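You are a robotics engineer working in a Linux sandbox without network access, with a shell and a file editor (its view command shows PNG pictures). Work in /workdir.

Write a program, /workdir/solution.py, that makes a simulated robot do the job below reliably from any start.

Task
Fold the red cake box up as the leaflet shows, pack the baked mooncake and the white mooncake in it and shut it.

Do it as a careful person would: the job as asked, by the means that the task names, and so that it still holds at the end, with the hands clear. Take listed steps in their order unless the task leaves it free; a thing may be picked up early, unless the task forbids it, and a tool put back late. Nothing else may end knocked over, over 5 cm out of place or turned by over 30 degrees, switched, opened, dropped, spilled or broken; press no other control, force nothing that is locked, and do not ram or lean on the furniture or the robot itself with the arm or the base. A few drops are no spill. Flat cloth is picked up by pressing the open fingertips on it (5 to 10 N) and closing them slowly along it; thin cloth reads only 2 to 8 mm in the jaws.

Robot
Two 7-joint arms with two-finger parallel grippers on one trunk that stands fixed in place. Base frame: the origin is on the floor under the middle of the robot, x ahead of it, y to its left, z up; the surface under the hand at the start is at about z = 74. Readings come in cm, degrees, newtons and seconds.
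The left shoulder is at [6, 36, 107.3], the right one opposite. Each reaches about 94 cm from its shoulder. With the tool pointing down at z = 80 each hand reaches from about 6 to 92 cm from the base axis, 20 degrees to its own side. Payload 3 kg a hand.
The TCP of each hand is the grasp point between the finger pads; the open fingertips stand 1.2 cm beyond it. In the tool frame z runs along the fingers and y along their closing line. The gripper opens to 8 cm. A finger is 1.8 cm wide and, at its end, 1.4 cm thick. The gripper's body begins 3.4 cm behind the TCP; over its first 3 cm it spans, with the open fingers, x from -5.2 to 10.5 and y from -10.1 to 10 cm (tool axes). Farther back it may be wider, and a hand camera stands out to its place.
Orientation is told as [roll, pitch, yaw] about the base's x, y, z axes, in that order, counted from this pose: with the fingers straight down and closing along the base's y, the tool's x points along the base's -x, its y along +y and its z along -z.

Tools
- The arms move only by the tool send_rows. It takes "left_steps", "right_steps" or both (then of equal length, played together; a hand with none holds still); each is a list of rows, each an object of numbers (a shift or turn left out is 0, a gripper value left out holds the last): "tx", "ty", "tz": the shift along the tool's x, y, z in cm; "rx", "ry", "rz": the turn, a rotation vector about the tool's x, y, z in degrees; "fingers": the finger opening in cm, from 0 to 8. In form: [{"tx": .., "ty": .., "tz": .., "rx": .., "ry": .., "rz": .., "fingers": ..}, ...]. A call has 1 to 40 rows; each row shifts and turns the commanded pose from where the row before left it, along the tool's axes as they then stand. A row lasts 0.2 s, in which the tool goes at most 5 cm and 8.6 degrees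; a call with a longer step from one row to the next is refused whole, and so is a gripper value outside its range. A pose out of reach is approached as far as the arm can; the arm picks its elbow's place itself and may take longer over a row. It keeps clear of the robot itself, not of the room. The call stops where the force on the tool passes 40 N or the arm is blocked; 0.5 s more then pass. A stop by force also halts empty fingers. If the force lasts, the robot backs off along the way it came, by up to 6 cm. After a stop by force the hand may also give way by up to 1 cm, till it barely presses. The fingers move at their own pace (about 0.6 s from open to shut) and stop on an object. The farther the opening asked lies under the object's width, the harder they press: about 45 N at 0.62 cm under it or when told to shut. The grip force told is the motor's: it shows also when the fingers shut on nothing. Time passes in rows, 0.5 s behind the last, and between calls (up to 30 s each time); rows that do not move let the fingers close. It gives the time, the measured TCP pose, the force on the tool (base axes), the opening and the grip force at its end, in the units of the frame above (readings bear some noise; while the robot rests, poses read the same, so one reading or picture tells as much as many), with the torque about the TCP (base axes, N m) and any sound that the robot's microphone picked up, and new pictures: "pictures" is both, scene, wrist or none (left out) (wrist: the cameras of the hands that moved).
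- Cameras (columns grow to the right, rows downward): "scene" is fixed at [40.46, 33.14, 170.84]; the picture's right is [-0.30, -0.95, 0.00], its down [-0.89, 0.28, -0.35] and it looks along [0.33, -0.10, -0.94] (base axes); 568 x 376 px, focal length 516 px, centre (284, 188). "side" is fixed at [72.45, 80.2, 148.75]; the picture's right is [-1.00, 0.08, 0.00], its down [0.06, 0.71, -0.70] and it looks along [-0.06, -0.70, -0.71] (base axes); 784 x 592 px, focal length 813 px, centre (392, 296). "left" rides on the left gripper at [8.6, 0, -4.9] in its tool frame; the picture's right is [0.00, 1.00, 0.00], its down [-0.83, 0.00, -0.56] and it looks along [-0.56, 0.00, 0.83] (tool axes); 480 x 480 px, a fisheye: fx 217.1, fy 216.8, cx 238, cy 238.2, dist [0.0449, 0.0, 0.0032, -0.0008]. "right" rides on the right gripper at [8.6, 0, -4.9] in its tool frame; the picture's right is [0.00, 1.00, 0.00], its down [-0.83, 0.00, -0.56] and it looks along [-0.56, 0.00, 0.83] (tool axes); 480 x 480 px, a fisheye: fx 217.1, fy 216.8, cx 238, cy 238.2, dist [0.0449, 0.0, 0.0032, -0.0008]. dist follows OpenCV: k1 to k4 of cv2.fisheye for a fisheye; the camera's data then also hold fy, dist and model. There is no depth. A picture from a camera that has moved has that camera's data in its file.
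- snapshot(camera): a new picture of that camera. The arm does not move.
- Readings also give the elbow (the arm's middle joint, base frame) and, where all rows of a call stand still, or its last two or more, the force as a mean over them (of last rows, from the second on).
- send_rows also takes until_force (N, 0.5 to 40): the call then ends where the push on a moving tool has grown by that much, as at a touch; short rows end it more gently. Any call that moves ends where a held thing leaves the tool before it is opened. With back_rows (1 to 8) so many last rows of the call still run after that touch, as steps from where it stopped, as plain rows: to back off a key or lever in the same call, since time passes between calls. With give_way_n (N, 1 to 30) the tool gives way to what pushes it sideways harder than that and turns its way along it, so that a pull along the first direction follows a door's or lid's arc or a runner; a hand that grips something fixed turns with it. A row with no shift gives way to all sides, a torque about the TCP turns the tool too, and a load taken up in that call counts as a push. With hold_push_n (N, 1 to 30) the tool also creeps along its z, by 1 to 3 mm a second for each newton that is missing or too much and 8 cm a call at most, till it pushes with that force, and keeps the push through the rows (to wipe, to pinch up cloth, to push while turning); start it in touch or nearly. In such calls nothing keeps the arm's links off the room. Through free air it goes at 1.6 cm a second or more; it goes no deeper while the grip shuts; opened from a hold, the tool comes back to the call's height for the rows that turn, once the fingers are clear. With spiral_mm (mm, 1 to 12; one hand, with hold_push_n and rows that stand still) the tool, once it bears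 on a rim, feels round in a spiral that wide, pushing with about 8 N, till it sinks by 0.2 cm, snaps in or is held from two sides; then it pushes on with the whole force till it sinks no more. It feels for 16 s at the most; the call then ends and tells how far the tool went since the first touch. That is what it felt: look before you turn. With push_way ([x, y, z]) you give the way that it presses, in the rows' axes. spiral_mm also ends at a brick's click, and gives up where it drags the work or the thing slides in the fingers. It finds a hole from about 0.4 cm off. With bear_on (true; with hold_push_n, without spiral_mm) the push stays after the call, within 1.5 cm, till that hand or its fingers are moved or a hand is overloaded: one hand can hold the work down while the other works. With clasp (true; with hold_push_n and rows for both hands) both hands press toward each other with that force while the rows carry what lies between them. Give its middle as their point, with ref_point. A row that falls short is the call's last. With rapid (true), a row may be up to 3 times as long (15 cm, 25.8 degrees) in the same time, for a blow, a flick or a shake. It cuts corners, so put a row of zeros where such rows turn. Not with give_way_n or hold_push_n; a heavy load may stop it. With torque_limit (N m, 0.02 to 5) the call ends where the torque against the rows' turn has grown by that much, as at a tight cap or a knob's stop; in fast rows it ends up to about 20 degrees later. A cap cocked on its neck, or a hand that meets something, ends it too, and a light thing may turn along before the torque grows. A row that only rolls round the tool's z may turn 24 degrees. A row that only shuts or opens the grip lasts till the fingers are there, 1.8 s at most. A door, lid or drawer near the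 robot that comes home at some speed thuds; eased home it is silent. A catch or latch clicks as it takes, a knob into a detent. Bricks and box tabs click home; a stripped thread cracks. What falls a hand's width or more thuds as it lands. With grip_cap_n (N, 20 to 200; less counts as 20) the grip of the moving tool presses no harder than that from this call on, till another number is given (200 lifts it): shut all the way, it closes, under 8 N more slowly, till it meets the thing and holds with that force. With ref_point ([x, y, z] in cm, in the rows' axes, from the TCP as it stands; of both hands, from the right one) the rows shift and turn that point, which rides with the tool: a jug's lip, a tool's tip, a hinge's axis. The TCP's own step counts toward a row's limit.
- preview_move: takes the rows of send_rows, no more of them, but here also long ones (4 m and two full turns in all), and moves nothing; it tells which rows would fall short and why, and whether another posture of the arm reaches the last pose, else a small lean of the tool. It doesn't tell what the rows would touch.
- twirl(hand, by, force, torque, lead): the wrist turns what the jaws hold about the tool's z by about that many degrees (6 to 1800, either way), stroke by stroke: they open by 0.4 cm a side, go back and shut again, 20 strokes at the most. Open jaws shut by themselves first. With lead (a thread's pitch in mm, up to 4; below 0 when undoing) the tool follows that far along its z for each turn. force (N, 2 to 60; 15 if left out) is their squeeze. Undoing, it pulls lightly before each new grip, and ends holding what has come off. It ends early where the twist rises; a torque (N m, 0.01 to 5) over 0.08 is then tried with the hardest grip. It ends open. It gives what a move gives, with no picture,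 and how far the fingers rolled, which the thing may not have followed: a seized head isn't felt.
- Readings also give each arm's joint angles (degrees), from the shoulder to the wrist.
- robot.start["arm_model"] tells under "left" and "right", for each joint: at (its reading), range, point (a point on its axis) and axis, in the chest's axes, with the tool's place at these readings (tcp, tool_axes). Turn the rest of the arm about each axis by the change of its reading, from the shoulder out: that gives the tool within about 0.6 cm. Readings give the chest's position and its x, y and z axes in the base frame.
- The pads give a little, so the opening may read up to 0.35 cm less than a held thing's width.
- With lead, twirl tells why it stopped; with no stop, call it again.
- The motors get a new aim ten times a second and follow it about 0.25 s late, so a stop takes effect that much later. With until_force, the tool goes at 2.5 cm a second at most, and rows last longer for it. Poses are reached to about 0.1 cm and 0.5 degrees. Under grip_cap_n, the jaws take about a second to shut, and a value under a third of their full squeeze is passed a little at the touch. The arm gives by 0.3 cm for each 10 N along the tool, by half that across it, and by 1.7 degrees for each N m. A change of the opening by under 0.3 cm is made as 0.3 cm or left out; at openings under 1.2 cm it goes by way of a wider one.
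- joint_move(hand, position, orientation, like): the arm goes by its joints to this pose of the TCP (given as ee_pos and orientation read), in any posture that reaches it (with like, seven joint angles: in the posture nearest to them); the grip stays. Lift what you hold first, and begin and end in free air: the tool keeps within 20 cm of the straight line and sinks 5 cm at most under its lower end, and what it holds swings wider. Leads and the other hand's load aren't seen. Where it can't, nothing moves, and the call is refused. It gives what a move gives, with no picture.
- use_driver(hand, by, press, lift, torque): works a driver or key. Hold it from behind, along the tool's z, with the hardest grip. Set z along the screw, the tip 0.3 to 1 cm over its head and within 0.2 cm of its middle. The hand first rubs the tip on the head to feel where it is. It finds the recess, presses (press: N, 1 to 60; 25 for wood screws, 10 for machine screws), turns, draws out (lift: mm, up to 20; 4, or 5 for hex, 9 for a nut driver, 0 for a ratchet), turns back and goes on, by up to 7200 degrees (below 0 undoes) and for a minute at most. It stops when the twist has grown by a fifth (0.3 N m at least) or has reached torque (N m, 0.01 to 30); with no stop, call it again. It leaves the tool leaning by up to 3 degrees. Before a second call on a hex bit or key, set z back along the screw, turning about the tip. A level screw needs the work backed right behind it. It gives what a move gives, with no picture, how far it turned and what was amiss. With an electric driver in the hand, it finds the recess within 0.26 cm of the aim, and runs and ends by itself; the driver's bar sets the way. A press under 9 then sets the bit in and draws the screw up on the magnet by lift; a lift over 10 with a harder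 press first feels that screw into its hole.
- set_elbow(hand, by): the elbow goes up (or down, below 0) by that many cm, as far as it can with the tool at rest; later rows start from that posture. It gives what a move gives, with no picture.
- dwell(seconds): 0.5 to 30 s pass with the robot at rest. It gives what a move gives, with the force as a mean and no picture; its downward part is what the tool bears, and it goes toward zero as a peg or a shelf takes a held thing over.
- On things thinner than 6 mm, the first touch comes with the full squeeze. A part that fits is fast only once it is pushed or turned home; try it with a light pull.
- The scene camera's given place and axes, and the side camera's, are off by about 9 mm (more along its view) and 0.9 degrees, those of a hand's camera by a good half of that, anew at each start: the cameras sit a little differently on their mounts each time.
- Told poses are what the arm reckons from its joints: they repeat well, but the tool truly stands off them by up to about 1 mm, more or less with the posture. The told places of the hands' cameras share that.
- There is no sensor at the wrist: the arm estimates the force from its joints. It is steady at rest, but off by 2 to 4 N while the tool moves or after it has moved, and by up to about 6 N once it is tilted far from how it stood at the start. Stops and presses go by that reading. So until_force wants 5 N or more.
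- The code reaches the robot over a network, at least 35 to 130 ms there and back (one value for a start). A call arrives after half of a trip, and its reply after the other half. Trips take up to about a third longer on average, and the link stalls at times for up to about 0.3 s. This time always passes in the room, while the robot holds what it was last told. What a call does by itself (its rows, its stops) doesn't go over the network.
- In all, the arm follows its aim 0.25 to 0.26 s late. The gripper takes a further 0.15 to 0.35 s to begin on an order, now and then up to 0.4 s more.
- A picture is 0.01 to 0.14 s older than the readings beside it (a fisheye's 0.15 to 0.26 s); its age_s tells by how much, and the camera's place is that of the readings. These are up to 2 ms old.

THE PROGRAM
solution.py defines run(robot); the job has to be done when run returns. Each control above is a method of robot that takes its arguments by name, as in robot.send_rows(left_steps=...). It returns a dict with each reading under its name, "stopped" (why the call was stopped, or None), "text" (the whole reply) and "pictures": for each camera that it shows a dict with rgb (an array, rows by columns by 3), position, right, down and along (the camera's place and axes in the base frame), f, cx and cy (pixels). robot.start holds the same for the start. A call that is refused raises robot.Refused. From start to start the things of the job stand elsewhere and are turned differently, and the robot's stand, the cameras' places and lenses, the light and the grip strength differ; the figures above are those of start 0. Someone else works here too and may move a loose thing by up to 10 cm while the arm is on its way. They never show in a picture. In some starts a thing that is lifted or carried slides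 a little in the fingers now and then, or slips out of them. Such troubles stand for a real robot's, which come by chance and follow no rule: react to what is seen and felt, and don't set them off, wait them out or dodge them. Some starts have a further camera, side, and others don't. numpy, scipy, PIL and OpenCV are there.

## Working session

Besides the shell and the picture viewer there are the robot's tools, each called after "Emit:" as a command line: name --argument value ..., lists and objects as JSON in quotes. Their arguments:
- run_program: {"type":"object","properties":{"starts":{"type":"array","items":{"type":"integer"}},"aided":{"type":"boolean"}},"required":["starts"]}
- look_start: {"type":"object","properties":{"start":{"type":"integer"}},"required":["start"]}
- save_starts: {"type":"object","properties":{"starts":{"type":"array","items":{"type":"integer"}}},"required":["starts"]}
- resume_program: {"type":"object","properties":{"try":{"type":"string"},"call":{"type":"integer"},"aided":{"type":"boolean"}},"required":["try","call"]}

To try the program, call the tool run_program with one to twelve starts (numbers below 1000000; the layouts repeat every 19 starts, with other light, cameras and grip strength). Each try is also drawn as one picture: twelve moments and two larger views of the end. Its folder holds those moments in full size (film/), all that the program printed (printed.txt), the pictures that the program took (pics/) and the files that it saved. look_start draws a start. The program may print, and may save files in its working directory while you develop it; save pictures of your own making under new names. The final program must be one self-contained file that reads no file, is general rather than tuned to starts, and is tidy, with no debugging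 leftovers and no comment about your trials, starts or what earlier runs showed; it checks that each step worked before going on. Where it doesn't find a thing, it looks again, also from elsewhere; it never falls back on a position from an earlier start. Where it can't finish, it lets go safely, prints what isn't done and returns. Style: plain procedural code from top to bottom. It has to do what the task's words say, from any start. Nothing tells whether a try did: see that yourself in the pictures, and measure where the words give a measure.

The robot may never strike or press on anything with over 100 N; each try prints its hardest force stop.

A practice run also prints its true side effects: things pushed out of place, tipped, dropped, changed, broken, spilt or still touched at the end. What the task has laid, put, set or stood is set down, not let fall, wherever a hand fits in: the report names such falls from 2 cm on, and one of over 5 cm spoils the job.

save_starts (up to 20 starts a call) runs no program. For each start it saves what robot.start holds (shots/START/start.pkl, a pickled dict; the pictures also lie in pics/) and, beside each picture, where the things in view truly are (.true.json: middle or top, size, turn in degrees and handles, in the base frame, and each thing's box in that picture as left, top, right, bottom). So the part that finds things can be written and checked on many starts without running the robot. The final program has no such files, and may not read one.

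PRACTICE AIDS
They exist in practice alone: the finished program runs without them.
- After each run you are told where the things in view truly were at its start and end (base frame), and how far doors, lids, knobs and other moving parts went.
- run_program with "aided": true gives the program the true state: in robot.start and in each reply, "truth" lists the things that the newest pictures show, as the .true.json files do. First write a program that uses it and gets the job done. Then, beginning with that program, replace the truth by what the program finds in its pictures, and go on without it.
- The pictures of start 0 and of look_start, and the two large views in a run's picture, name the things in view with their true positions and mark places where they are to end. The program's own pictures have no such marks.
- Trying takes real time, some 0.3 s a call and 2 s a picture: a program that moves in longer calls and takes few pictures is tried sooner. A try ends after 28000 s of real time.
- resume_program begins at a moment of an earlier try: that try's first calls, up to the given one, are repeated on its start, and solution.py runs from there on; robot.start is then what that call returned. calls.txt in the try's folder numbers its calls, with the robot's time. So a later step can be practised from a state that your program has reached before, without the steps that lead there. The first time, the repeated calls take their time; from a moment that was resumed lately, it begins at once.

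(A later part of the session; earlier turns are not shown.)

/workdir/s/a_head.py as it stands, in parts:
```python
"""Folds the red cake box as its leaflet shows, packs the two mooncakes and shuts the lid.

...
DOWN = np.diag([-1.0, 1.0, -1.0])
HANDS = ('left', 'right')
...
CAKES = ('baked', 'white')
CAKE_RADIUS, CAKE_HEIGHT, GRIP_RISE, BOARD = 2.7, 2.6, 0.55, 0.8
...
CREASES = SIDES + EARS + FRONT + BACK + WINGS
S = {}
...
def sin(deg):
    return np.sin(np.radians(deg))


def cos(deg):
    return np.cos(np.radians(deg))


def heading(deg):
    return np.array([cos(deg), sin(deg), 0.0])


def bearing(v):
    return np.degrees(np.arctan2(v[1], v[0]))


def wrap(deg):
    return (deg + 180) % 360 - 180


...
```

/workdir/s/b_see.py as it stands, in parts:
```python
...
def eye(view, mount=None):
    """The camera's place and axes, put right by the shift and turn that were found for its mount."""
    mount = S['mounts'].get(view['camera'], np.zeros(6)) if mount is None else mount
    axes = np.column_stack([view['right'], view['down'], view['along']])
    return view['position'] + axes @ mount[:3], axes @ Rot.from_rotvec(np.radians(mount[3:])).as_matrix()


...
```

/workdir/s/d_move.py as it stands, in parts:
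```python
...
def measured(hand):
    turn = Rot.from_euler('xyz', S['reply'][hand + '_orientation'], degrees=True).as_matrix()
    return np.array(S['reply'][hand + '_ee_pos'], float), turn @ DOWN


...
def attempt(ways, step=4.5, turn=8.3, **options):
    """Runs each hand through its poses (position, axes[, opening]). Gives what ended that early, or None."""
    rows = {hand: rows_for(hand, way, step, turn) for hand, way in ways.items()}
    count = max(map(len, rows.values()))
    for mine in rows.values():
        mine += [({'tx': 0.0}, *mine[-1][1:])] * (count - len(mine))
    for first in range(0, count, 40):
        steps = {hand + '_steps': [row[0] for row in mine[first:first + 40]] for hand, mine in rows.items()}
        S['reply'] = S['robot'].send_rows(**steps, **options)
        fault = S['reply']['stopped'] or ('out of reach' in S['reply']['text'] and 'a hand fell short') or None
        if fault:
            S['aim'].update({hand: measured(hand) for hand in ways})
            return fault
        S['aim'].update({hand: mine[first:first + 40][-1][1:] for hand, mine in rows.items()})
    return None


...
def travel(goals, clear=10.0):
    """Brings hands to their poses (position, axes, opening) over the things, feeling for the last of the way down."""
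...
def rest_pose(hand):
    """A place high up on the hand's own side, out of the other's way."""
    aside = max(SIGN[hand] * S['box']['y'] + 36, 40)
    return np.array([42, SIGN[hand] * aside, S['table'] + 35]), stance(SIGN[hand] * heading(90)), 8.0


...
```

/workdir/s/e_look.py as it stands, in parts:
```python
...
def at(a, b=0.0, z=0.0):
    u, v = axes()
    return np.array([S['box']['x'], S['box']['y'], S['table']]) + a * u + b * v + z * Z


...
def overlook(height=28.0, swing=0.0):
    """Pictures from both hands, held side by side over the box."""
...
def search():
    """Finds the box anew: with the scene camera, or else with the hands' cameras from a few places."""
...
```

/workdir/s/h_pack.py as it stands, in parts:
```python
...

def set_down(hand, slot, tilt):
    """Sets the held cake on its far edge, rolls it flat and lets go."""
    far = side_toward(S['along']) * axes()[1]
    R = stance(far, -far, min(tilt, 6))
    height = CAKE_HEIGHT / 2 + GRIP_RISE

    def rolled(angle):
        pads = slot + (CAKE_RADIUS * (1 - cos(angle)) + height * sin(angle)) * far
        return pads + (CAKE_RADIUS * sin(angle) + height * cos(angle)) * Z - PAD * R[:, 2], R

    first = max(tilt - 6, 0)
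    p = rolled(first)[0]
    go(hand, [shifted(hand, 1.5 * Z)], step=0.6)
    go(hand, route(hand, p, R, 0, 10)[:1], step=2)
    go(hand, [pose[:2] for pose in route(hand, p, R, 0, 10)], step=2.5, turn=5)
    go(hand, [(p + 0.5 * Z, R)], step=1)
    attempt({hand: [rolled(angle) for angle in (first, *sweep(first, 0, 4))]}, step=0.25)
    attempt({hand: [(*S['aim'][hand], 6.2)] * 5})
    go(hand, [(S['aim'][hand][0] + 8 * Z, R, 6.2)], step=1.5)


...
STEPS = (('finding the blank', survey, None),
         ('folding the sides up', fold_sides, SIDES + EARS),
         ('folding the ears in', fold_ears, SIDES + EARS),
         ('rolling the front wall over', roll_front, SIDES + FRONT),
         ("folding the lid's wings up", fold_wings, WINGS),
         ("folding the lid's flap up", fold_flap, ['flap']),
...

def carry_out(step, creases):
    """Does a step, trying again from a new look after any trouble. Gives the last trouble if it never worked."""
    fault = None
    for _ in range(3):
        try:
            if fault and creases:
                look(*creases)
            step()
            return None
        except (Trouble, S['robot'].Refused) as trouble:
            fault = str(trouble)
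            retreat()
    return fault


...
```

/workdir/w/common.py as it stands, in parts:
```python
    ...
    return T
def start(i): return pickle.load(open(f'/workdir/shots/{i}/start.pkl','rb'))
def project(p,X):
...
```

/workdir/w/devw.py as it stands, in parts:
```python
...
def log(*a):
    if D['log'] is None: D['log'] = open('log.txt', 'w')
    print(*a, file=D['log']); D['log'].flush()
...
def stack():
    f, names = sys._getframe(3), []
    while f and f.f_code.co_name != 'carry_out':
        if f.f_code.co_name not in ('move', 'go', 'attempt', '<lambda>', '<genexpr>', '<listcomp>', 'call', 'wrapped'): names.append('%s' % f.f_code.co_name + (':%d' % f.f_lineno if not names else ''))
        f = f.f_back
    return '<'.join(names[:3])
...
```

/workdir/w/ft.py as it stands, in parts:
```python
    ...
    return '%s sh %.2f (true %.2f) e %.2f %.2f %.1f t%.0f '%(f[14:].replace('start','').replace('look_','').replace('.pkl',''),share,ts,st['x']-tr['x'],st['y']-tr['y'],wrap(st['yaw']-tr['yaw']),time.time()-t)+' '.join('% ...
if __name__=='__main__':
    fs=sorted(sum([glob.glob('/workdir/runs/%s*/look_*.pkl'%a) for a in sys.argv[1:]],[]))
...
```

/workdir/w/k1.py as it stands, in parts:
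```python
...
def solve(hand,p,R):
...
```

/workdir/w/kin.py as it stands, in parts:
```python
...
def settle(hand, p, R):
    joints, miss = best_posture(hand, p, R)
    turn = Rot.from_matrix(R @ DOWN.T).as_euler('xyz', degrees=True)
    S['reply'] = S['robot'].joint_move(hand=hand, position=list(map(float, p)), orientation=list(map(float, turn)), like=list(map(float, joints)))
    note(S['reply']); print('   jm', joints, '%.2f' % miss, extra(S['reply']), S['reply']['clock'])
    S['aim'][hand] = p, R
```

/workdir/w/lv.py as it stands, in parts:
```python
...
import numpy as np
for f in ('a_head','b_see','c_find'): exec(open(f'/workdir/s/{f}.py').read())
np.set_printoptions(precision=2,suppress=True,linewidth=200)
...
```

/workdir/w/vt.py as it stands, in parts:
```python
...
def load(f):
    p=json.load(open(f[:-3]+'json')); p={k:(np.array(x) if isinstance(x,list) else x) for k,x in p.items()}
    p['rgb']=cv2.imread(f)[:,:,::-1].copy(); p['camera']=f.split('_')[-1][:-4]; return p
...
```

```bash
cd /workdir; cat > w/body.py <<'P'
import pickle, numpy as np
from scipy.spatial.transform import Rotation as Rot
_st=pickle.load(open('/workdir/shots/0/start.pkl','rb'))
M={h:{k:np.array(v,float) for k,v in _st['arm_model'][h].items()} for h in ('left','right')}
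CH=np.array([0,0,107.3]); ZZ=np.array([0,0,1.]); SG={'left':1,'right':-1}
def cr(a,b): return np.array([a[1]*b[2]-a[2]*b[1],a[2]*b[0]-a[0]*b[2],a[0]*b[1]-a[1]*b[0]])
for h in M:
    M[h]['K']=[np.array([[0,-k[2],k[1]],[k[2],0,-k[0]],[-k[1],k[0],0]]) for k in M[h]['axis']]; M[h]['KK']=[K@K for K in M[h]['K']]
I3=np.eye(3)
def chain(hand,j):
    m=M[hand]; R,t,P,A=I3,CH,[],[]
    for p,a,K,KK,q in zip(m['point'],m['axis'],m['K'],m['KK'],np.radians(j-m['at'])):
        P.append(R@p+t); A.append(R@a); R=R@(I3+np.sin(q)*K+(1-np.cos(q))*KK); t=P[-1]-R@p
    return np.array(P),np.array(A),R@m['tcp']+t,R@m['tool_axes'].T
def swivel(hand,P):
    line=P[5]-P[0]; line/=np.linalg.norm(line); o=cr(ZZ,line); o/=np.linalg.norm(o); e=P[3]-P[0]
    return np.degrees(np.arctan2(e@o*SG[hand],e@cr(line,o)))
def rv(R):
    v=np.array([R[2,1]-R[1,2],R[0,2]-R[2,0],R[1,0]-R[0,1]])/2; s=np.linalg.norm(v)
    return v*(np.arctan2(s,(np.trace(R)-1)/2)/s) if s>1e-9 else v
def track(hand,j,p,R,drift=1.6):
    lim=M[hand]['range']
    for i in range(30):
        P,A,q,Q=chain(hand,j); e=np.r_[p-q,20*rv(R@Q.T)]
        if i>1 and np.abs(e).max()<0.03: break
        J=np.vstack([np.cross(A,q-P).T,20*A.T]); free=np.ones(7); extra=0
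        if i==0:
            nv=np.linalg.svd(J)[2][-1]; s0=swivel(hand,P); g=swivel(hand,chain(hand,j+nv)[0])-s0
            if abs(g)>0.02: extra=np.radians(np.clip(np.clip(-s0,-drift,drift)/g,-4,4))*nv
        for k in range(3):
            Jf=J*free; d=np.degrees(Jf.T@np.linalg.solve(Jf@Jf.T+0.3*np.eye(6),e)+(extra if k==0 else 0)); d*=min(1,12/(np.abs(d).max()+1e-9))
            bad=((j+d<lim[:,0])|(j+d>lim[:,1]))&(free>0)
            if not bad.any(): break
            free[bad]=0
        j=np.clip(j+d,*lim.T)
    return j,np.abs(e).max(),(P,A,q,Q)
_b={h:np.sign(chain(h,M[h]['at'])[1][5][1]) for h in M}
def line(a,b,r,n,name): return [(a+(b-a)*t,r,name) for t in np.linspace(0,1,n)]
def spheres(hand,kin,w):
    P,A,q,Q=kin; W=P[5]; b=A[5]*_b[hand]; x,y,z=Q.T
    a5=A[4]*np.sign(A[4]@(W-P[3])); p7=q-21*z
    s=line(W+6*b,W+8.7*b,4.4,2,'bulge')+line(W+9.5*b-4*a5,W-20*a5+7*b,3.3,5,'arm5')+line(W-38*a5,W-22*a5,5.8,4,'fore')+line(P[3]-5*A[3],P[3]+5*A[3],6.3,2,'elbow')
    s+=line(W,p7,4.6,3,'l6')+line(p7-3.8*z,p7+7*z,4.4,4,'l7')+[(q-13*z+6.5*x,2.8,'pilot')]
    s+=line(q-6.6*z-7.2*y,q-6.6*z+7.2*y,3.0,7,'hand')+line(q-5.9*z-3.9*x-2*y,q-5.9*z-3.9*x+2*y,1.5,3,'block')+line(q-9*z-3.9*x-2*y,q-9*z-3.9*x+2*y,1.5,3,'block')
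    s+=line(q-6.3*z+8.6*x-1*y,q-6.3*z+8.6*x+1*y,1.9,2,'cam')
    for sg in (1,-1): s+=line(q+0.3*z+sg*(w/2+.7)*y,q-3*z+sg*(w/2+1.3)*y,0.9,3,'finger')
    return np.array([c[0] for c in s]),np.array([c[1] for c in s]),[c[2] for c in s]
def gap(a,b):
    d=np.linalg.norm(a[0][:,None]-b[0][None],axis=-1)-a[1][:,None]-b[1][None]; i,k=np.unravel_index(np.argmin(d),d.shape)
    return d[i,k],a[2][i]+'/'+b[2][k]
P
cat > w/cal2.py <<'P'
import re,sys,glob
exec(open('/workdir/w/body.py').read())
for d in sorted(glob.glob('/workdir/runs/%s_start*'%sys.argv[1])):
    for blk in open(d+'/texts.txt').read().split('--- ')[1:]:
        n=int(blk.split()[0]); g=lambda k:np.array(eval(re.search(k+r': (.*)',blk).group(1)))
        sp={h:spheres(h,chain(h,g(h+'_joint angles')),g(h+'_grip_width')) for h in M}
        dd,nm=gap(sp['left'],sp['right']); ev=[w for w in ('would meet','on the other arm','passed its limit','blocked') if w in blk]
        if dd<float(sys.argv[2]) or ev: print(d[-7:],n,'%.1f'%dd,nm,ev,g('left_joint angles').round().astype(int).tolist(),g('right_joint angles').round().astype(int).tolist())
P
python w/cal2.py 044 3
```

```text
_start0 66 2.0 block/bulge [] [60, -4, -37, 150, 91, 10, -110] [34, 65, 10, 63, 7, 55, -101]
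_start0 82 -1.7 bulge/bulge ['blocked'] [-26, 32, 39, 132, 135, -10, -176] [40, 64, 8, 66, 0, 50, -90]
_start0 83 -1.7 bulge/bulge [] [-26, 32, 39, 132, 135, -10, -176] [40, 64, 8, 66, 0, 50, -90]
_start0 85 3.0 hand/bulge [] [-60, 29, 75, 132, 141, -27, -184] [40, 64, 8, 66, 0, 50, -90]
_start0 86 -1.6 bulge/bulge [] [-60, 29, 75, 132, 141, -27, -184] [39, 51, 10, 70, 0, 59, -88]
_start0 87 -2.0 bulge/bulge [] [-68, 21, 79, 128, 164, -33, -205] [38, 46, 10, 68, 0, 66, -88]
_start0 88 -2.1 bulge/bulge [] [-68, 21, 80, 128, 164, -33, -205] [38, 44, 10, 65, 0, 70, -88]
_start0 89 -1.0 bulge/bulge [] [-68, 21, 80, 128, 164, -33, -205] [38, 44, 11, 62, 0, 74, -87]
_start0 90 -0.9 bulge/bulge [] [-68, 21, 80, 128, 164, -33, -205] [38, 44, 11, 62, 0, 74, -87]
_start0 91 -0.9 bulge/bulge [] [-68, 21, 80, 128, 164, -33, -205] [38, 44, 11, 62, 0, 74, -87]
_start0 92 1.3 bulge/bulge [] [-69, 21, 81, 128, 164, -33, -206] [39, 44, 11, 57, 0, 79, -87]
_start1 96 1.5 l7/bulge [] [-18, 32, 38, 145, -43, 7, -34] [-91, -54, 126, 118, 64, 46, -3]
_start1 97 0.6 l7/bulge [] [-29, 28, 51, 147, -37, 12, -39] [-91, -54, 126, 118, 64, 46, -3]
_start1 98 0.5 l7/bulge [] [-29, 28, 51, 147, -37, 12, -39] [-91, -54, 126, 118, 64, 46, -3]
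_start1 99 2.0 l6/bulge [] [-29, 28, 51, 147, -37, 12, -39] [-87, -49, 121, 120, 59, 48, -1]
_start1 100 0.5 hand/hand [] [-13, 22, 36, 136, -11, 21, 24] [-89, -50, 120, 118, 57, 53, 4]
_start1 101 0.7 hand/hand ['on the other arm'] [-12, 23, 35, 136, -11, 21, 24] [-90, -51, 120, 117, 56, 54, 6]
_start1 102 0.6 hand/hand [] [-12, 23, 35, 136, -11, 21, 24] [-90, -51, 120, 117, 57, 54, 6]
_start1 103 2.7 hand/bulge ['would meet'] [-17, 18, 40, 137, -6, 25, 20] [-90, -51, 120, 117, 57, 54, 6]
_start1 104 2.9 hand/bulge [] [-17, 18, 40, 137, -6, 25, 20] [-98, -44, 129, 116, 45, 52, 18]
_start1 105 3.0 hand/hand [] [-17, 18, 40, 137, -6, 25, 20] [-92, -35, 118, 113, 34, 63, 23]
_start1 121 1.6 hand/hand [] [-13, 23, 34, 135, 7, 21, 9] [-94, -43, 128, 121, 51, 43, 3]
_start1 122 0.7 hand/hand [] [-11, 27, 32, 134, 5, 18, 10] [-93, -43, 128, 121, 51, 43, 3]
_start1 123 0.4 hand/hand [] [-7, 34, 29, 132, 3, 14, 10] [-94, -43, 128, 121, 51, 43, 3]
_start1 124 0.5 hand/hand [] [-7, 34, 28, 132, 3, 14, 10] [-94, -43, 128, 121, 51, 43, 3]
_start1 125 0.7 hand/hand ['on the other arm', 'passed its limit'] [-9, 34, 29, 129, -30, 21, 41] [-95, -43, 128, 122, 53, 42, 1]
_start1 126 0.5 hand/hand [] [-9, 34, 29, 129, -30, 20, 41] [-95, -43, 128, 122, 52, 43, 2]
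_start1 129 2.2 hand/hand [] [-24, 18, 47, 133, -14, 33, 30] [-83, -31, 111, 124, 39, 51, 9]
start13 46 1.3 block/bulge ['would meet'] [65, 29, -16, 108, 66, 30, -91] [21, 28, -15, 136, 56, 26, -135]
start13 61 2.5 l7/bulge [] [32, 46, 16, 103, 11, 18, -58] [19, 28, -5, 138, 38, 16, -112]
start13 62 2.4 l7/bulge ['passed its limit'] [31, 47, 17, 102, 8, 18, -56] [19, 27, -5, 138, 37, 17, -112]
start13 74 2.3 l7/bulge [] [41, 53, 8, 89, -2, 33, -41] [10, 24, -4, 137, 53, 27, -133]
start13 75 1.7 l7/bulge [] [41, 53, 8, 89, -3, 33, -41] [11, 26, -4, 136, 56, 26, -135]
_start6 107 1.0 hand/hand [] [59, 21, -31, 134, 40, 27, -7] [-1, 32, 31, 121, -27, 36, 52]
_start6 108 0.9 hand/hand [] [57, 22, -29, 134, 42, 27, -9] [0, 33, 31, 120, -26, 37, 53]
_start6 109 1.0 hand/hand [] [58, 22, -29, 134, 42, 27, -8] [0, 33, 31, 120, -27, 37, 53]
_start6 124 2.3 hand/hand ['would meet'] [71, 39, -40, 126, 48, 32, -3] [6, 31, 29, 138, -10, 8, -52]
_start6 125 2.4 hand/hand [] [71, 40, -39, 126, 48, 32, -3] [6, 31, 29, 138, -10, 8, -52]
_start6 128 3.0 hand/hand [] [85, 24, -57, 129, 30, 42, 9] [-16, 12, 52, 141, 6, 23, -61]
_start6 152 3.2 hand/hand ['would meet'] [80, 45, -48, 125, 58, 37, -10] [5, 30, 29, 141, -14, 5, -47]
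```

```bash
cd /workdir; cat > w/mock.py <<'P'
"""mock.py FIRST LAST [layouts...]: kinematic dry run of steps FIRST..LAST"""
import sys,os,pickle,itertools,json
os.environ['OMP_NUM_THREADS']='1'
import numpy as np
sys.path.insert(0,'/workdir/w'); import body as B
for f in 'a_head b_see c_find d_move e_look f_place g_fold h_pack'.split(): exec(compile(open(f'/workdir/s/{f}.py').read(),f,'exec'))
GEO=pickle.load(open('/workdir/w/geo.pkl','rb')); OTH=pickle.load(open('/workdir/w/others.pkl','rb'))
SKIP={'move','go','attempt','<lambda>','<genexpr>','<listcomp>','send_rows','where','travel','note','joint_move','<dictcomp>'}
def where():
    f=sys._getframe(1); n=[]
    while f and len(n)<2 and f.f_code.co_name not in ('one','carry_out'):
        if f.f_code.co_name not in SKIP: n.append(f.f_code.co_name+(':%d'%f.f_lineno if not n else ''))
        f=f.f_back
    return '<'.join(n)
class Robot:
    class Refused(Exception): pass
    def __init__(s,i):
        st=pickle.load(open(f'/workdir/shots/{i}/start.pkl','rb')); s.j={h:np.array(st[h+'_joint angles']) for h in HANDS}
        s.kin={h:B.chain(h,s.j[h]) for h in HANDS}; s.cmd={h:s.kin[h][2:] for h in HANDS}; s.w={h:8. for h in HANDS}; s.i=i; s.ev={}; s.t=0
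        g=GEO[i]; s.n,s.O=g['n'],g['O']; s.e=np.cross(s.n,Z); L=OTH[i].get('cake box leaflet')
        s.lc,s.ly=(np.array(L['centre']),L['yaw']) if L else (s.O+35*s.e-49*s.n,bearing(s.e))
        s.start=s.reply(''); s.start['arm_model']=st['arm_model']; s.trace=[]
    def reply(s,text):
        r={'stopped':None,'text':text,'heard':'click','clock':s.t}
        for h in HANDS:
            r[h+'_ee_pos']=s.kin[h][2]; r[h+'_orientation']=Rot.from_matrix(s.kin[h][3]@DOWN).as_euler('xyz',degrees=True); r[h+'_joint angles']=s.j[h]
        return r
    def note(s,kind,val,info,w):
        if val<s.ev.get(kind,(1e9,))[0]: s.ev[kind]=(val,info,w)
    def check(s,w):
        sp={h:B.spheres(h,s.kin[h],s.w[h]) for h in HANDS}
        g=B.gap(sp['left'],sp['right']); s.note('arm',*g,w); s.trace.append((w,g,{h:s.j[h].round().astype(int).tolist() for h in HANDS}))
        for h in HANDS:
            c,r,nm=sp[h]; q=c-s.lc; a=np.abs(q@heading(s.ly))-21; b=np.abs(q@heading(s.ly+90)); z=c[:,2]-74
            d=np.where((z-26.5)*0.94-b*0.34>0,np.hypot(b,z-26.5),(b-9.65+0.364*z)*0.94); d=np.where(a>0,np.hypot(np.maximum(d,0),a),d)-r
            k=np.argmin(d); s.note('leaf',d[k],h[0]+nm[k],w)
            on=((c-s.O)@s.n<r*0.7)&((c-s.O)@s.e>-r*0.7)&(np.array(nm)!='finger'); d=np.where(on,z-r,99); k=np.argmin(d); s.note('table',d[k],h[0]+nm[k],w)
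            if not w.startswith(('pick','pinch','set_down')):
                for p in S['cakes'].values():
                    d=np.hypot(np.maximum(np.linalg.norm((c-p)[:,:2],axis=1)-2.7,0),np.maximum(z-3.4,0))-r; k=np.argmin(d); s.note('cake',d[k],h[0]+nm[k],w)
            lim=B.M[h]['range']; m=np.minimum(s.j[h]-lim[:,0],lim[:,1]-s.j[h]); k=np.argmin(m); s.note('joint',m[k],'%sj%d'%(h[0],k+1),w)
            s.note('j5',180-abs(s.j[h][4]),h[0],w)
    def send_rows(s,left_steps=None,right_steps=None,**k):
        rows={h:r for h,r in (('left',left_steps),('right',right_steps)) if r}; w=where(); text=''
        for n in range(len(next(iter(rows.values())))):
            for h,rr in rows.items():
                r=rr[n]; p,R=s.cmd[h]; p=p+R@[r.get(x,0) for x in ('tx','ty','tz')]; R=R@Rot.from_rotvec(np.radians([r.get(x,0) for x in ('rx','ry','rz')])).as_matrix()
                s.cmd[h]=p,R; s.w[h]=r.get('fingers',s.w[h]); s.j[h],miss,s.kin[h]=B.track(h,s.j[h],p,R)
                if miss>0.4: s.note('miss',-miss,h[0],w)
            s.t+=0.2; s.check(w)
        s.t+=0.9
        return s.reply(text)
    def dwell(s,seconds): return s.reply('')
    def joint_move(s,hand,position,orientation,like=None):
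        p,R=np.array(position),Rot.from_euler('xyz',orientation,degrees=True).as_matrix()@DOWN; s.j[hand]=np.array(like,float)
        for _ in range(3): s.j[hand],miss,s.kin[hand]=B.track(hand,s.j[hand],p,R,0)
        s.cmd[hand]=p,R; s.t+=3; return s.reply('')
_c=itertools.count()
def force(hand): return np.array([0,0,100.*next(_c)])
def jaws(hand): return 0.7,3.0
def picture(c): return {}
def look(*c,**k): S['views']=overlook()
def rough_fit(v,state,free=()): return state
def spot_cake(view,cake,middle,half,foot=BOARD): return 1,S['cakes'][cake]
def footing(v,p): return BOARD
def survey():
    r=S['robot']; T=GEO[r.i]['T']; b=T['red cake box']; S['box'].update(x=b['centre'][0],y=b['centre'][1],yaw=wrap(b['yaw']-90))
    travel({hand: rest_pose(hand) for hand in HANDS}, 35)
    overlook(30, -70) + overlook(24, 70) + overlook()
    S['out'],S['edge'],S['along']=r.n,r.O@r.n,r.e
    S['cakes']={c:np.array(T[c+' mooncake']['centre']) for c in CAKES}
    travel({hand: rest_pose(hand) for hand in HANDS}, 35)
if os.path.exists('/workdir/w/mock_extra.py'): exec(open('/workdir/w/mock_extra.py').read())
LIM={'arm':4,'leaf':3,'table':0.8,'cake':2.5,'joint':3,'miss':0,'j5':70}
def one(i):
    r=Robot(i); S.clear(); out=[]
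    S.update(robot=r,reply=r.start,table=74.0,mounts={},cakes={},packed={},out=heading(90),along=heading(0))
    S['aim']={h:measured(h) for h in HANDS}; S['box']={'x':55.,'y':0.,'yaw':0.,**{n:0. for n in CREASES}}
    for k,(_,step,_c) in enumerate(STEPS[:LAST+1]):
        r.ev={}; r.trace=[]
        try: (survey if k==0 else step)()
        except Trouble as t: out.append('%d.%d TROUBLE %s'%(i,k,t)); break
        if k<FIRST: continue
        o=' '.join('[%s %.1f %s %s]'%(kind,v if kind!='j5' else 180-v,info,w) for kind,(v,info,w) in r.ev.items() if v<LIM[kind])
        if o: out.append('%d.%d s%.0f %s'%(i,k,(at(0)-r.O)@r.e,o))
        if os.environ.get('TR'):
            for w,g in itertools.groupby(r.trace,key=lambda t:t[0]):
                g=list(g); m=min(g,key=lambda t:t[1][0]); out.append('     %s gap %.1f %s L%s R%s'%(w,*m[1],g[-1][2]['left'],g[-1][2]['right']))
    if os.environ.get('TT'): out.append('%d time %.0f'%(i,r.t))
    return '\n'.join(out)
if __name__=='__main__':
    FIRST,LAST=int(sys.argv[1]),int(sys.argv[2]); from multiprocessing import Pool
    with Pool(2) as p:
        for o in p.imap(one,[int(a) for a in sys.argv[3:]] or range(19)):
            if o: print(o)
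P
time TR=1 python w/mock.py 1 1 0 | cut -c1-200
```

```text
0.1 s33 [arm -2.6 l6/bulge overfold:68<fold_pair] [leaf 0.2 rcam hold:140<drag] [joint 0.5 lj4 come_in:21<crease_right] [j5 135.7 l crease_right:47<fold_pair]
     drag:70<bring gap 47.5 elbow/elbow L[-16, -32, 0, 147, 0, 65, -106] R[-1, -34, -5, 149, -3, 66, -94]
     hold:138<drag gap 32.7 hand/l7 L[-16, -32, 0, 147, 0, 65, -106] R[35, 62, -1, 70, -35, 46, -83]
     hold:140<drag gap 35.2 hand/l7 L[-16, -32, 0, 147, 0, 65, -106] R[35, 63, 0, 69, -36, 46, -82]
     drag:77<bring gap 21.8 finger/l7 L[-16, -32, 0, 147, 0, 65, -106] R[47, 66, 0, 63, -31, 57, -68]
     lift:150<drag gap 21.3 finger/l7 L[-16, -32, 0, 147, 0, 65, -106] R[48, 64, 0, 64, -31, 58, -69]
     lift:151<drag gap 18.5 block/l7 L[-16, -32, 0, 147, 0, 65, -106] R[48, 57, 0, 67, -30, 61, -70]
     overlook:28<look gap 6.4 l6/bulge L[7, -29, 6, 155, 3, 53, -36] R[40, 31, 2, 82, -1, 67, -92]
     stand_by:28<crease_right gap 11.2 l6/bulge L[3, -46, -2, 167, -2, 60, -43] R[40, 31, 2, 82, -1, 67, -92]
     hold:138<crease_right gap 16.9 block/bulge L[3, -46, -2, 167, -2, 60, -43] R[40, 63, 0, 65, 18, 54, -105]
     hold:140<crease_right gap 18.6 block/arm5 L[3, -46, -2, 167, -2, 60, -43] R[41, 65, 0, 64, 19, 54, -105]
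     come_in:21<crease_right gap 13.8 l6/arm5 L[20, 26, -16, 154, 133, 39, -171] R[41, 65, 0, 64, 19, 54, -105]
     come_in:22<crease_right gap 15.1 l6/bulge L[10, 26, -5, 151, 135, 34, -174] R[41, 65, 0, 64, 19, 54, -105]
     crease_right:43<fold_pair gap 6.8 block/bulge L[18, -3, 0, 155, 105, 16, -129] R[41, 65, 0, 64, 19, 54, -105]
     crease_right:44<fold_pair gap 1.6 block/bulge L[23, -3, 0, 151, 91, 13, -110] R[41, 65, 0, 64, 19, 54, -105]
     crease_right:45<fold_pair gap 2.6 block/bulge L[12, 4, -1, 157, 120, 21, -150] R[41, 65, 0, 64, 19, 54, -105]
     crease_right:46<fold_pair gap 12.6 block/bulge L[12, 4, -1, 157, 120, 21, -150] R[39, 60, 0, 66, 18, 56, -106]
     crease_right:47<fold_pair gap 15.1 l6/bulge L[3, 25, -2, 154, 134, 35, -178] R[39, 60, 0, 66, 18, 56, -106]
     overlook:28<look gap 8.1 l6/bulge L[-11, -31, 23, 155, 14, 55, -44] R[42, 31, 0, 82, 0, 67, -93]
     stand_by:28<fold_pair gap 11.0 l6/bulge L[-6, -47, 8, 167, 7, 60, -50] R[42, 31, 0, 82, 0, 67, -93]
     hold:138<fold_pair gap 10.8 block/bulge L[-6, -47, 8, 167, 7, 60, -50] R[46, 62, 0, 67, 10, 51, -95]
     hold:140<fold_pair gap 12.8 block/arm5 L[-6, -47, 8, 167, 7, 60, -50] R[46, 64, 0, 66, 10, 50, -95]
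     come_in:21<overfold gap 8.5 block/bulge L[36, 29, -33, 152, 126, 45, -161] R[46, 64, 0, 66, 10, 50, -95]
     come_in:22<overfold gap 8.8 l6/bulge L[28, 28, -24, 150, 127, 40, -162] R[46, 64, 0, 66, 10, 50, -95]
     overfold:67<fold_pair gap -1.3 l6/bulge L[17, 22, 0, 142, 102, 10, -129] R[46, 64, 0, 66, 10, 50, -95]
     overfold:68<fold_pair gap -2.6 l6/bulge L[17, 25, 0, 140, 105, 10, -132] R[46, 64, 0, 66, 10, 50, -95]
     overfold:69<fold_pair gap -2.0 l6/bulge L[13, 18, -1, 147, 111, 14, -142] R[46, 64, 0, 66, 10, 50, -95]
     lift:150<fold_pair gap 2.5 l6/bulge L[12, 16, 0, 148, 107, 13, -138] R[46, 62, 0, 67, 10, 51, -95]
     lift:151<fold_pair gap 3.6 l6/bulge L[13, 4, 0, 155, 85, 12, -115] R[46, 56, 0, 70, 10, 55, -94]
     fold_pair:88<fold_sides gap 8.5 l6/bulge L[13, 4, 0, 155, 85, 12, -115] R[40, 56, 0, 69, 10, 56, -100]
     hold:138<fold_pair gap 5.4 l6/bulge L[16, 25, 2, 144, 39, 5, -66] R[40, 56, 0, 69, 10, 56, -100]
     hold:140<fold_pair gap 6.4 l7/bulge L[18, 27, 1, 142, 46, 5, -73] R[40, 56, 0, 69, 10, 56, -100]
     come_in:21<overfold gap 7.3 l7/bulge L[18, 27, 1, 142, 46, 5, -73] R[35, 67, 0, 59, 21, 59, -111]
     come_in:22<overfold gap 9.2 l6/bulge L[18, 27, 1, 142, 46, 5, -73] R[37, 66, 0, 61, 21, 57, -110]
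     overfold:67<fold_pair gap 4.7 block/block L[18, 27, 1, 142, 46, 5, -73] R[41, 62, 0, 66, 24, 56, -108]
     overfold:68<fold_pair gap 3.5 block/block L[18, 27, 1, 142, 46, 5, -73] R[42, 64, 0, 65, 25, 55, -107]
     overfold:69<fold_pair gap 4.2 block/block L[18, 27, 1, 142, 46, 5, -73] R[39, 62, 0, 64, 23, 58, -109]
     lift:150<fold_pair gap 7.7 l7/bulge L[19, 25, -1, 144, 43, 6, -70] R[39, 61, 0, 65, 23, 58, -109]
     lift:151<fold_pair gap 7.8 l7/bulge L[26, 14, -10, 148, 30, 13, -58] R[39, 55, 0, 67, 22, 62, -107]
     overlook:28<look gap 7.3 l6/bulge L[11, -28, 1, 155, 0, 53, -34] R[42, 31, 0, 82, 0, 67, -93]
real	0m1.902s
user	0m1.724s
sys	0m0.124s
```

```bash
cd /workdir; time python w/mock.py 0 9 0 1 8 13 15 16 18 | sed -E 's/<[a-z_]+\]/]/g' | cut -c1-260
```

```text
0.1 s33 [arm -2.6 l6/bulge overfold:68] [leaf 0.2 rcam hold:140] [joint 0.5 lj4 come_in:21] [j5 135.7 l crease_right:47]
0.2 s22 [arm -3.3 hand/hand grip_side:91] [joint 0.0 lj1 sweep_ear:113] [j5 132.7 l sweep_ear:112]
0.3 s33 [joint 0.0 lj1 roll_front:158] [miss -1.4 l come_in:21]
0.4 s14 [arm -2.7 bulge/bulge overfold:68] [joint 0.0 lj1 let_go:156] [j5 131.9 l crease_right:47] [miss -1.3 l hold:140]
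0.5 s33 [arm -2.7 bulge/bulge fold_flap:192] [joint 0.0 lj1 overlook:28] [j5 154.1 l overlook:28] [miss -7.1 l overlook:28]
0.6 s33 [arm -6.1 bulge/bulge overlook:28] [table -1.2 lcam grip_side:92] [joint 0.0 lj1 sweep_ear:113] [j5 160.7 l sweep_ear:112] [miss -37.5 l stand_by:28]
0.7 s33 [joint 0.0 lj1 set_down:95] [j5 158.3 l view_of:19] [miss -28.4 l view_of:19]
0.8 s33 [joint 0.0 lj1 set_down:100]
0.9 s33 [arm 2.4 l7/bulge shut:164] [table 0.7 rcam shut:154] [joint 0.0 lj1 overlook:28] [j5 124.1 l shut:152]
1.1 s26 [arm 2.3 block/bulge crease_right:44] [leaf 1.5 rfinger hold:138]
1.2 s26 [arm -3.3 hand/hand grip_side:91]
1.4 s7 [arm -5.1 hand/hand overlook:28]
1.5 s26 [arm 2.3 l6/bulge fold_flap:192]
1.9 s26 [arm 2.5 l7/bulge shut:164] [table 0.7 rcam shut:154]
8.1 s26 [arm 2.2 block/bulge crease_right:44] [leaf 1.1 rcam come_in:21]
8.2 s26 [arm -3.3 hand/hand grip_side:91] [leaf 2.4 rcam sweep_ear:112]
8.4 s7 [arm -5.1 hand/hand overlook:28] [leaf 2.5 rcam come_in:21]
8.5 s26 [arm 2.3 l6/bulge fold_flap:192]
8.7 s26 [arm 2.3 hand/block overlook:28]
8.9 s26 [arm 2.5 l7/bulge shut:164] [table 0.7 rcam shut:154]
13.1 s31 [arm -0.0 block/bulge crease_right:44] [leaf 2.7 rfinger hold:138]
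13.2 s31 [arm -3.3 hand/hand grip_side:91]
13.4 s12 [arm -8.0 l6/bulge overlook:28]
13.5 s31 [arm 2.6 l6/bulge fold_flap:192]
13.9 s31 [arm -0.0 l7/bulge shut:164] [table 0.7 rcam shut:154]
15.1 s27 [arm 2.0 l6/bulge overfold:68] [leaf -0.9 rfinger hold:138]
15.2 s27 [arm -3.3 hand/hand grip_side:91]
15.4 s8 [arm -3.5 hand/hand overlook:28] [leaf 1.6 rcam come_in:21]
15.5 s27 [arm -6.4 l6/bulge overlook:28]
15.8 s27 [leaf 1.4 rhand pick:77]
15.9 s27 [arm 0.9 l7/bulge shut:164] [leaf 2.3 rl7 shut:157] [table 0.7 rcam shut:154]
16.1 s33 [arm -2.8 l6/bulge overfold:68] [leaf 1.2 rcam come_in:21] [joint 2.5 lj4 come_in:21] [j5 129.1 l come_in:22]
16.2 s22 [arm -3.3 hand/hand grip_side:91] [joint 0.1 lj4 sweep_ear:112]
16.3 s34 [joint 0.0 lj1 let_go:157]
16.4 s14 [arm -3.5 bulge/bulge overfold:68] [leaf 2.7 rcam come_in:21] [joint 0.0 lj1 let_go:156] [j5 133.7 l crease_right:47] [miss -1.2 l hold:140]
16.5 s33 [arm -4.1 bulge/bulge fold_flap:192] [joint 0.0 lj1 let_go:156] [j5 159.4 l overlook:28] [miss -7.1 l overlook:28]
16.6 s33 [arm -8.2 bulge/l6 overlook:28] [table -0.7 lcam grip_side:92] [joint 0.0 lj7 overlook:28] [j5 164.0 l overlook:28] [miss -36.7 l stand_by:28]
16.7 s33 [arm 2.4 bulge/bulge find_cake:31] [joint 0.0 lj6 find_cake:31] [j5 157.2 l find_cake:31] [miss -17.0 l view_of:19]
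16.8 s33 [arm 3.0 l7/bulge overlook:28] [joint 0.0 lj3 view_of:19] [miss -10.0 l set_down:98]
16.9 s33 [arm 2.3 l7/bulge shut:164] [table 0.7 rcam shut:154] [joint 0.0 lj1 shut:153] [j5 125.7 l shut:152]
18.1 s26 [arm 2.4 block/bulge crease_right:44] [leaf -0.1 rcam come_in:21]
18.2 s26 [arm -3.3 hand/hand grip_side:91]
18.4 s7 [arm -1.7 hand/hand overlook:28] [leaf 1.4 rcam come_in:21]
18.5 s26 [arm 2.4 l6/bulge fold_flap:192]
18.7 s26 [leaf -0.8 relbow pinch:58]
18.8 s26 [leaf -0.1 relbow pinch:57]
18.9 s26 [arm 2.6 l7/bulge shut:164] [leaf 2.1 rl7 shut:157] [table 0.7 rcam shut:154]
real	0m21.746s
user	0m40.138s
sys	0m0.133s
```

```bash
cd /workdir; cat > w/jj.py <<'P'
import re,sys,glob
exec(open('/workdir/w/body.py').read())
d='/workdir/runs/%s'%sys.argv[1]; names={int(l.split()[0]):l.split()[2] for l in open(d+'/log.txt') if re.match(r'\d+ t',l)}
last={}
for blk in open(d+'/texts.txt').read().split('--- ')[1:]:
    n=int(blk.split()[0]); g=lambda k:np.array(eval(re.search(k+r': (.*)',blk).group(1))); o=''
    if not int(sys.argv[3])<=n<=int(sys.argv[4]): continue
    for h in M:
        if h[0] not in sys.argv[2]: continue
        j=g(h+'_joint angles')
        if np.abs(j-last.get(h,999)).max()>14: last[h]=j; o+=' %s%s sw%.0f %s'%(h[0],j.round().astype(int).tolist(),swivel(h,chain(h,j)[0]),g(h+'_ee_pos').round().astype(int).tolist())
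    if o: print(n,names.get(n,'')[:32],o)
P
python w/jj.py 044_start0 l 0 86; python w/jj.py 044_start1 r 0 205
```

```text
1 travel:445<search<survey  l[5, -35, -10, 149, -6, 66, -91] sw7 [42, 40, 109]
3 travel:445<overlook<survey  l[26, -6, -9, 130, -1, 56, -142] sw1 [54, 21, 104]
6 travel:445<overlook<survey  l[21, -1, -4, 134, 0, 46, -3] sw0 [54, 21, 98]
9 travel:445<overlook<survey  l[23, -3, -4, 130, 0, 53, -71] sw0 [54, 19, 102]
12 travel:445<survey  l[8, -34, -22, 147, -13, 66, -95] sw15 [42, 46, 109]
24 travel:445<overlook<look  l[10, -28, 2, 155, 1, 53, -34] sw-1 [42, 28, 102]
27 travel:445<search<look  l[6, -27, -36, 138, -17, 65, -109] sw18 [42, 59, 109]
29 travel:445<overlook<look  l[12, -29, 1, 151, 1, 58, -33] sw-1 [43, 27, 105]
32 travel:445<search<look  l[7, -28, -35, 139, -18, 65, -107] sw19 [42, 58, 109]
34 travel:445<overlook<look  l[12, -30, 1, 147, 1, 64, -33] sw-1 [43, 27, 108]
37 travel:445<search<look  l[7, -28, -35, 139, -17, 65, -107] sw19 [42, 58, 109]
41 travel:445<overlook<look  l[14, -26, 0, 153, 0, 53, -32] sw0 [43, 27, 102]
45 travel:445<hold<drag  l[20, 40, 4, 93, -12, 73, -14] sw3 [62, 15, 84]
53 travel:445<overlook<look  l[15, -28, -3, 155, -2, 54, -32] sw2 [42, 28, 102]
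56 stand_by:739<crease_right<fold_p  l[9, -47, -8, 167, -7, 60, -39] sw8 [35, 36, 102]
62 travel:445<come_in<crease_right  l[80, -10, -80, 173, 1, -1, -47] sw10 [40, 32, 84]
63 travel:454<come_in<crease_right  l[50, 33, -39, 156, 134, 50, -160] sw-22 [40, 32, 72]
65 crease_right:754<fold_pair<fold_  l[58, -4, -40, 155, 107, 13, -131] sw2 [46, 26, 89]
66 crease_right:755<fold_pair<fold_  l[60, -4, -37, 150, 91, 10, -110] sw2 [50, 22, 93]
67 crease_right:756<fold_pair<fold_  l[53, 5, -40, 157, 120, 24, -148] sw-3 [43, 29, 83]
69 crease_right:758<fold_pair<fold_  l[50, 33, -40, 157, 134, 51, -160] sw-23 [39, 32, 72]
70 travel:445<overlook<look  l[-20, -33, 33, 154, 20, 56, -49] sw-20 [42, 28, 102]
73 stand_by:739<fold_pair<fold_side  l[-20, -50, 22, 166, 19, 62, -60] sw-21 [35, 35, 102]
79 travel:445<come_in<overfold  l[7, 2, -4, 159, 107, 25, -146] sw-0 [43, 34, 84]
80 travel:454<come_in<overfold  l[6, 26, -7, 150, 126, 34, -170] sw-3 [43, 34, 73]
82 overfold:778<fold_pair<fold_side  l[-26, 32, 39, 132, 135, -10, -176] sw20 [48, 29, 78]
84 retreat:507  l[-60, 29, 75, 132, 141, -27, -184] sw28 [48, 29, 90]
1 travel:445<search<survey  r[13, -36, -18, 148, -11, 67, -87] sw13 [42, -40, 109]
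3 travel:445<overlook<survey  r[14, -9, 8, 134, 1, 55, 1] sw-1 [50, -18, 104]
6 travel:445<overlook<survey  r[22, -4, 1, 138, 0, 46, -138] sw-0 [50, -18, 98]
9 travel:445<overlook<survey  r[18, -6, 6, 134, 1, 52, -66] sw-1 [50, -15, 102]
12 travel:445<survey  r[6, -35, -13, 148, -8, 66, -92] sw9 [42, -41, 109]
15 travel:445<hold<drag  r[19, 22, 12, 124, -16, 60, -10] sw4 [48, -14, 84]
20 drag:660<bring<fold_sides  r[26, 39, 11, 112, -36, 52, -26] sw7 [53, -8, 76]
23 travel:445<overlook<look  r[19, -6, 15, 134, 2, 52, -57] sw-2 [47, -9, 102]
27 travel:445<hold<drag  r[26, 29, 11, 114, -29, 60, -29] sw5 [52, -8, 84]
35 travel:445<overlook<look  r[20, -6, 13, 133, 2, 53, -57] sw-1 [47, -8, 102]
39 travel:445<hold<crease_right  r[14, 22, 17, 132, 20, 20, -76] sw6 [53, -7, 84]
52 travel:445<overlook<look  r[13, -5, 20, 132, 2, 52, -58] sw-2 [48, -8, 102]
56 travel:445<hold<fold_pair  r[17, 29, 18, 123, -5, 24, -50] sw9 [53, -1, 82]
73 travel:445<come_in<overfold  r[-11, 21, 34, 138, 16, 17, -82] sw12 [53, -13, 84]
75 come_in:733<overfold<fold_pair  r[-2, 35, 27, 134, 12, 8, -80] sw16 [53, -11, 76]
76 overfold:778<fold_pair<fold_side  r[-3, 38, 32, 129, -3, 9, -63] sw19 [53, -5, 78]
80 lift:490<fold_pair<fold_sides  r[-19, 27, 45, 135, -3, 17, -64] sw19 [53, -8, 85]
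81 travel:445<overlook<look  r[-45, -18, 76, 131, 22, 56, -72] sw-19 [48, -8, 102]
85 travel:445<grip_side<fold_ears  r[-89, -42, 120, 125, 64, 46, -9] sw-35 [53, -6, 84]
101 travel:454<grip_side<fold_ears  r[-90, -51, 120, 117, 56, 54, 6] sw-43 [53, -5, 82]
105 retreat:507  r[-92, -35, 118, 113, 34, 63, 23] sw-31 [55, -5, 93]
106 travel:445<overlook<look  r[-78, 0, 112, 126, 0, 58, -50] sw0 [49, -7, 102]
110 travel:445<grip_side<fold_ears  r[-98, -34, 130, 126, 60, 39, -9] sw-25 [53, -7, 84]
129 retreat:507  r[-83, -31, 111, 124, 39, 51, 9] sw-29 [53, -8, 92]
130 travel:445<overlook<look  r[-36, -12, 67, 132, 14, 53, -67] sw-11 [48, -9, 101]
133 travel:445<search<look  r[-34, -38, 25, 148, 16, 68, -110] sw-19 [42, -40, 109]
135 travel:445<overlook<look  r[-35, -16, 66, 129, 16, 59, -68] sw-16 [48, -8, 105]
144 travel:445<sweep_ear<fold_ears  r[-21, 45, 44, 112, -29, 32, -50] sw30 [64, -10, 82]
148 travel:445<sweep_ear<fold_ears  r[-25, 25, 50, 149, -31, 10, -36] sw19 [43, -9, 82]
149 travel:454<sweep_ear<fold_ears  r[-8, 31, 31, 145, -38, 2, -31] sw16 [43, -9, 77]
154 travel:445<overlook<look  r[-66, 13, 102, 129, -16, 55, -44] sw14 [48, -7, 102]
158 travel:445<grip_side<slide  r[-14, 29, 41, 132, -10, 18, 35] sw19 [53, -7, 84]
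162 grip_side:679<slide<bring  r[14, 35, 18, 120, -23, 28, 52] sw10 [53, -5, 77]
163 slide:690<bring<roll_front  r[10, 55, 32, 90, -38, 46, -31] sw26 [61, 6, 77]
166 travel:445<overlook<look  r[-25, -1, 52, 128, 2, 53, -63] sw-1 [52, -12, 102]
170 travel:445<grip_side<roll_front  r[-6, 54, 43, 91, -10, 52, -56] sw33 [63, 2, 84]
174 grip_side:679<roll_front  r[-2, 51, 34, 106, -22, 21, -51] sw27 [61, 2, 77]
182 roll_front:865  r[-24, 36, 48, 120, -15, 28, -61] sw26 [61, -8, 88]
198 travel:445<overlook<look  r[-47, -13, 67, 132, 15, 54, -79] sw-13 [52, -18, 102]
201 travel:445<search<look  r[-40, -40, 30, 148, 20, 69, -114] sw-24 [42, -40, 109]
203 travel:445<overlook<look  r[-44, -18, 62, 131, 19, 60, -82] sw-18 [52, -18, 105]
```

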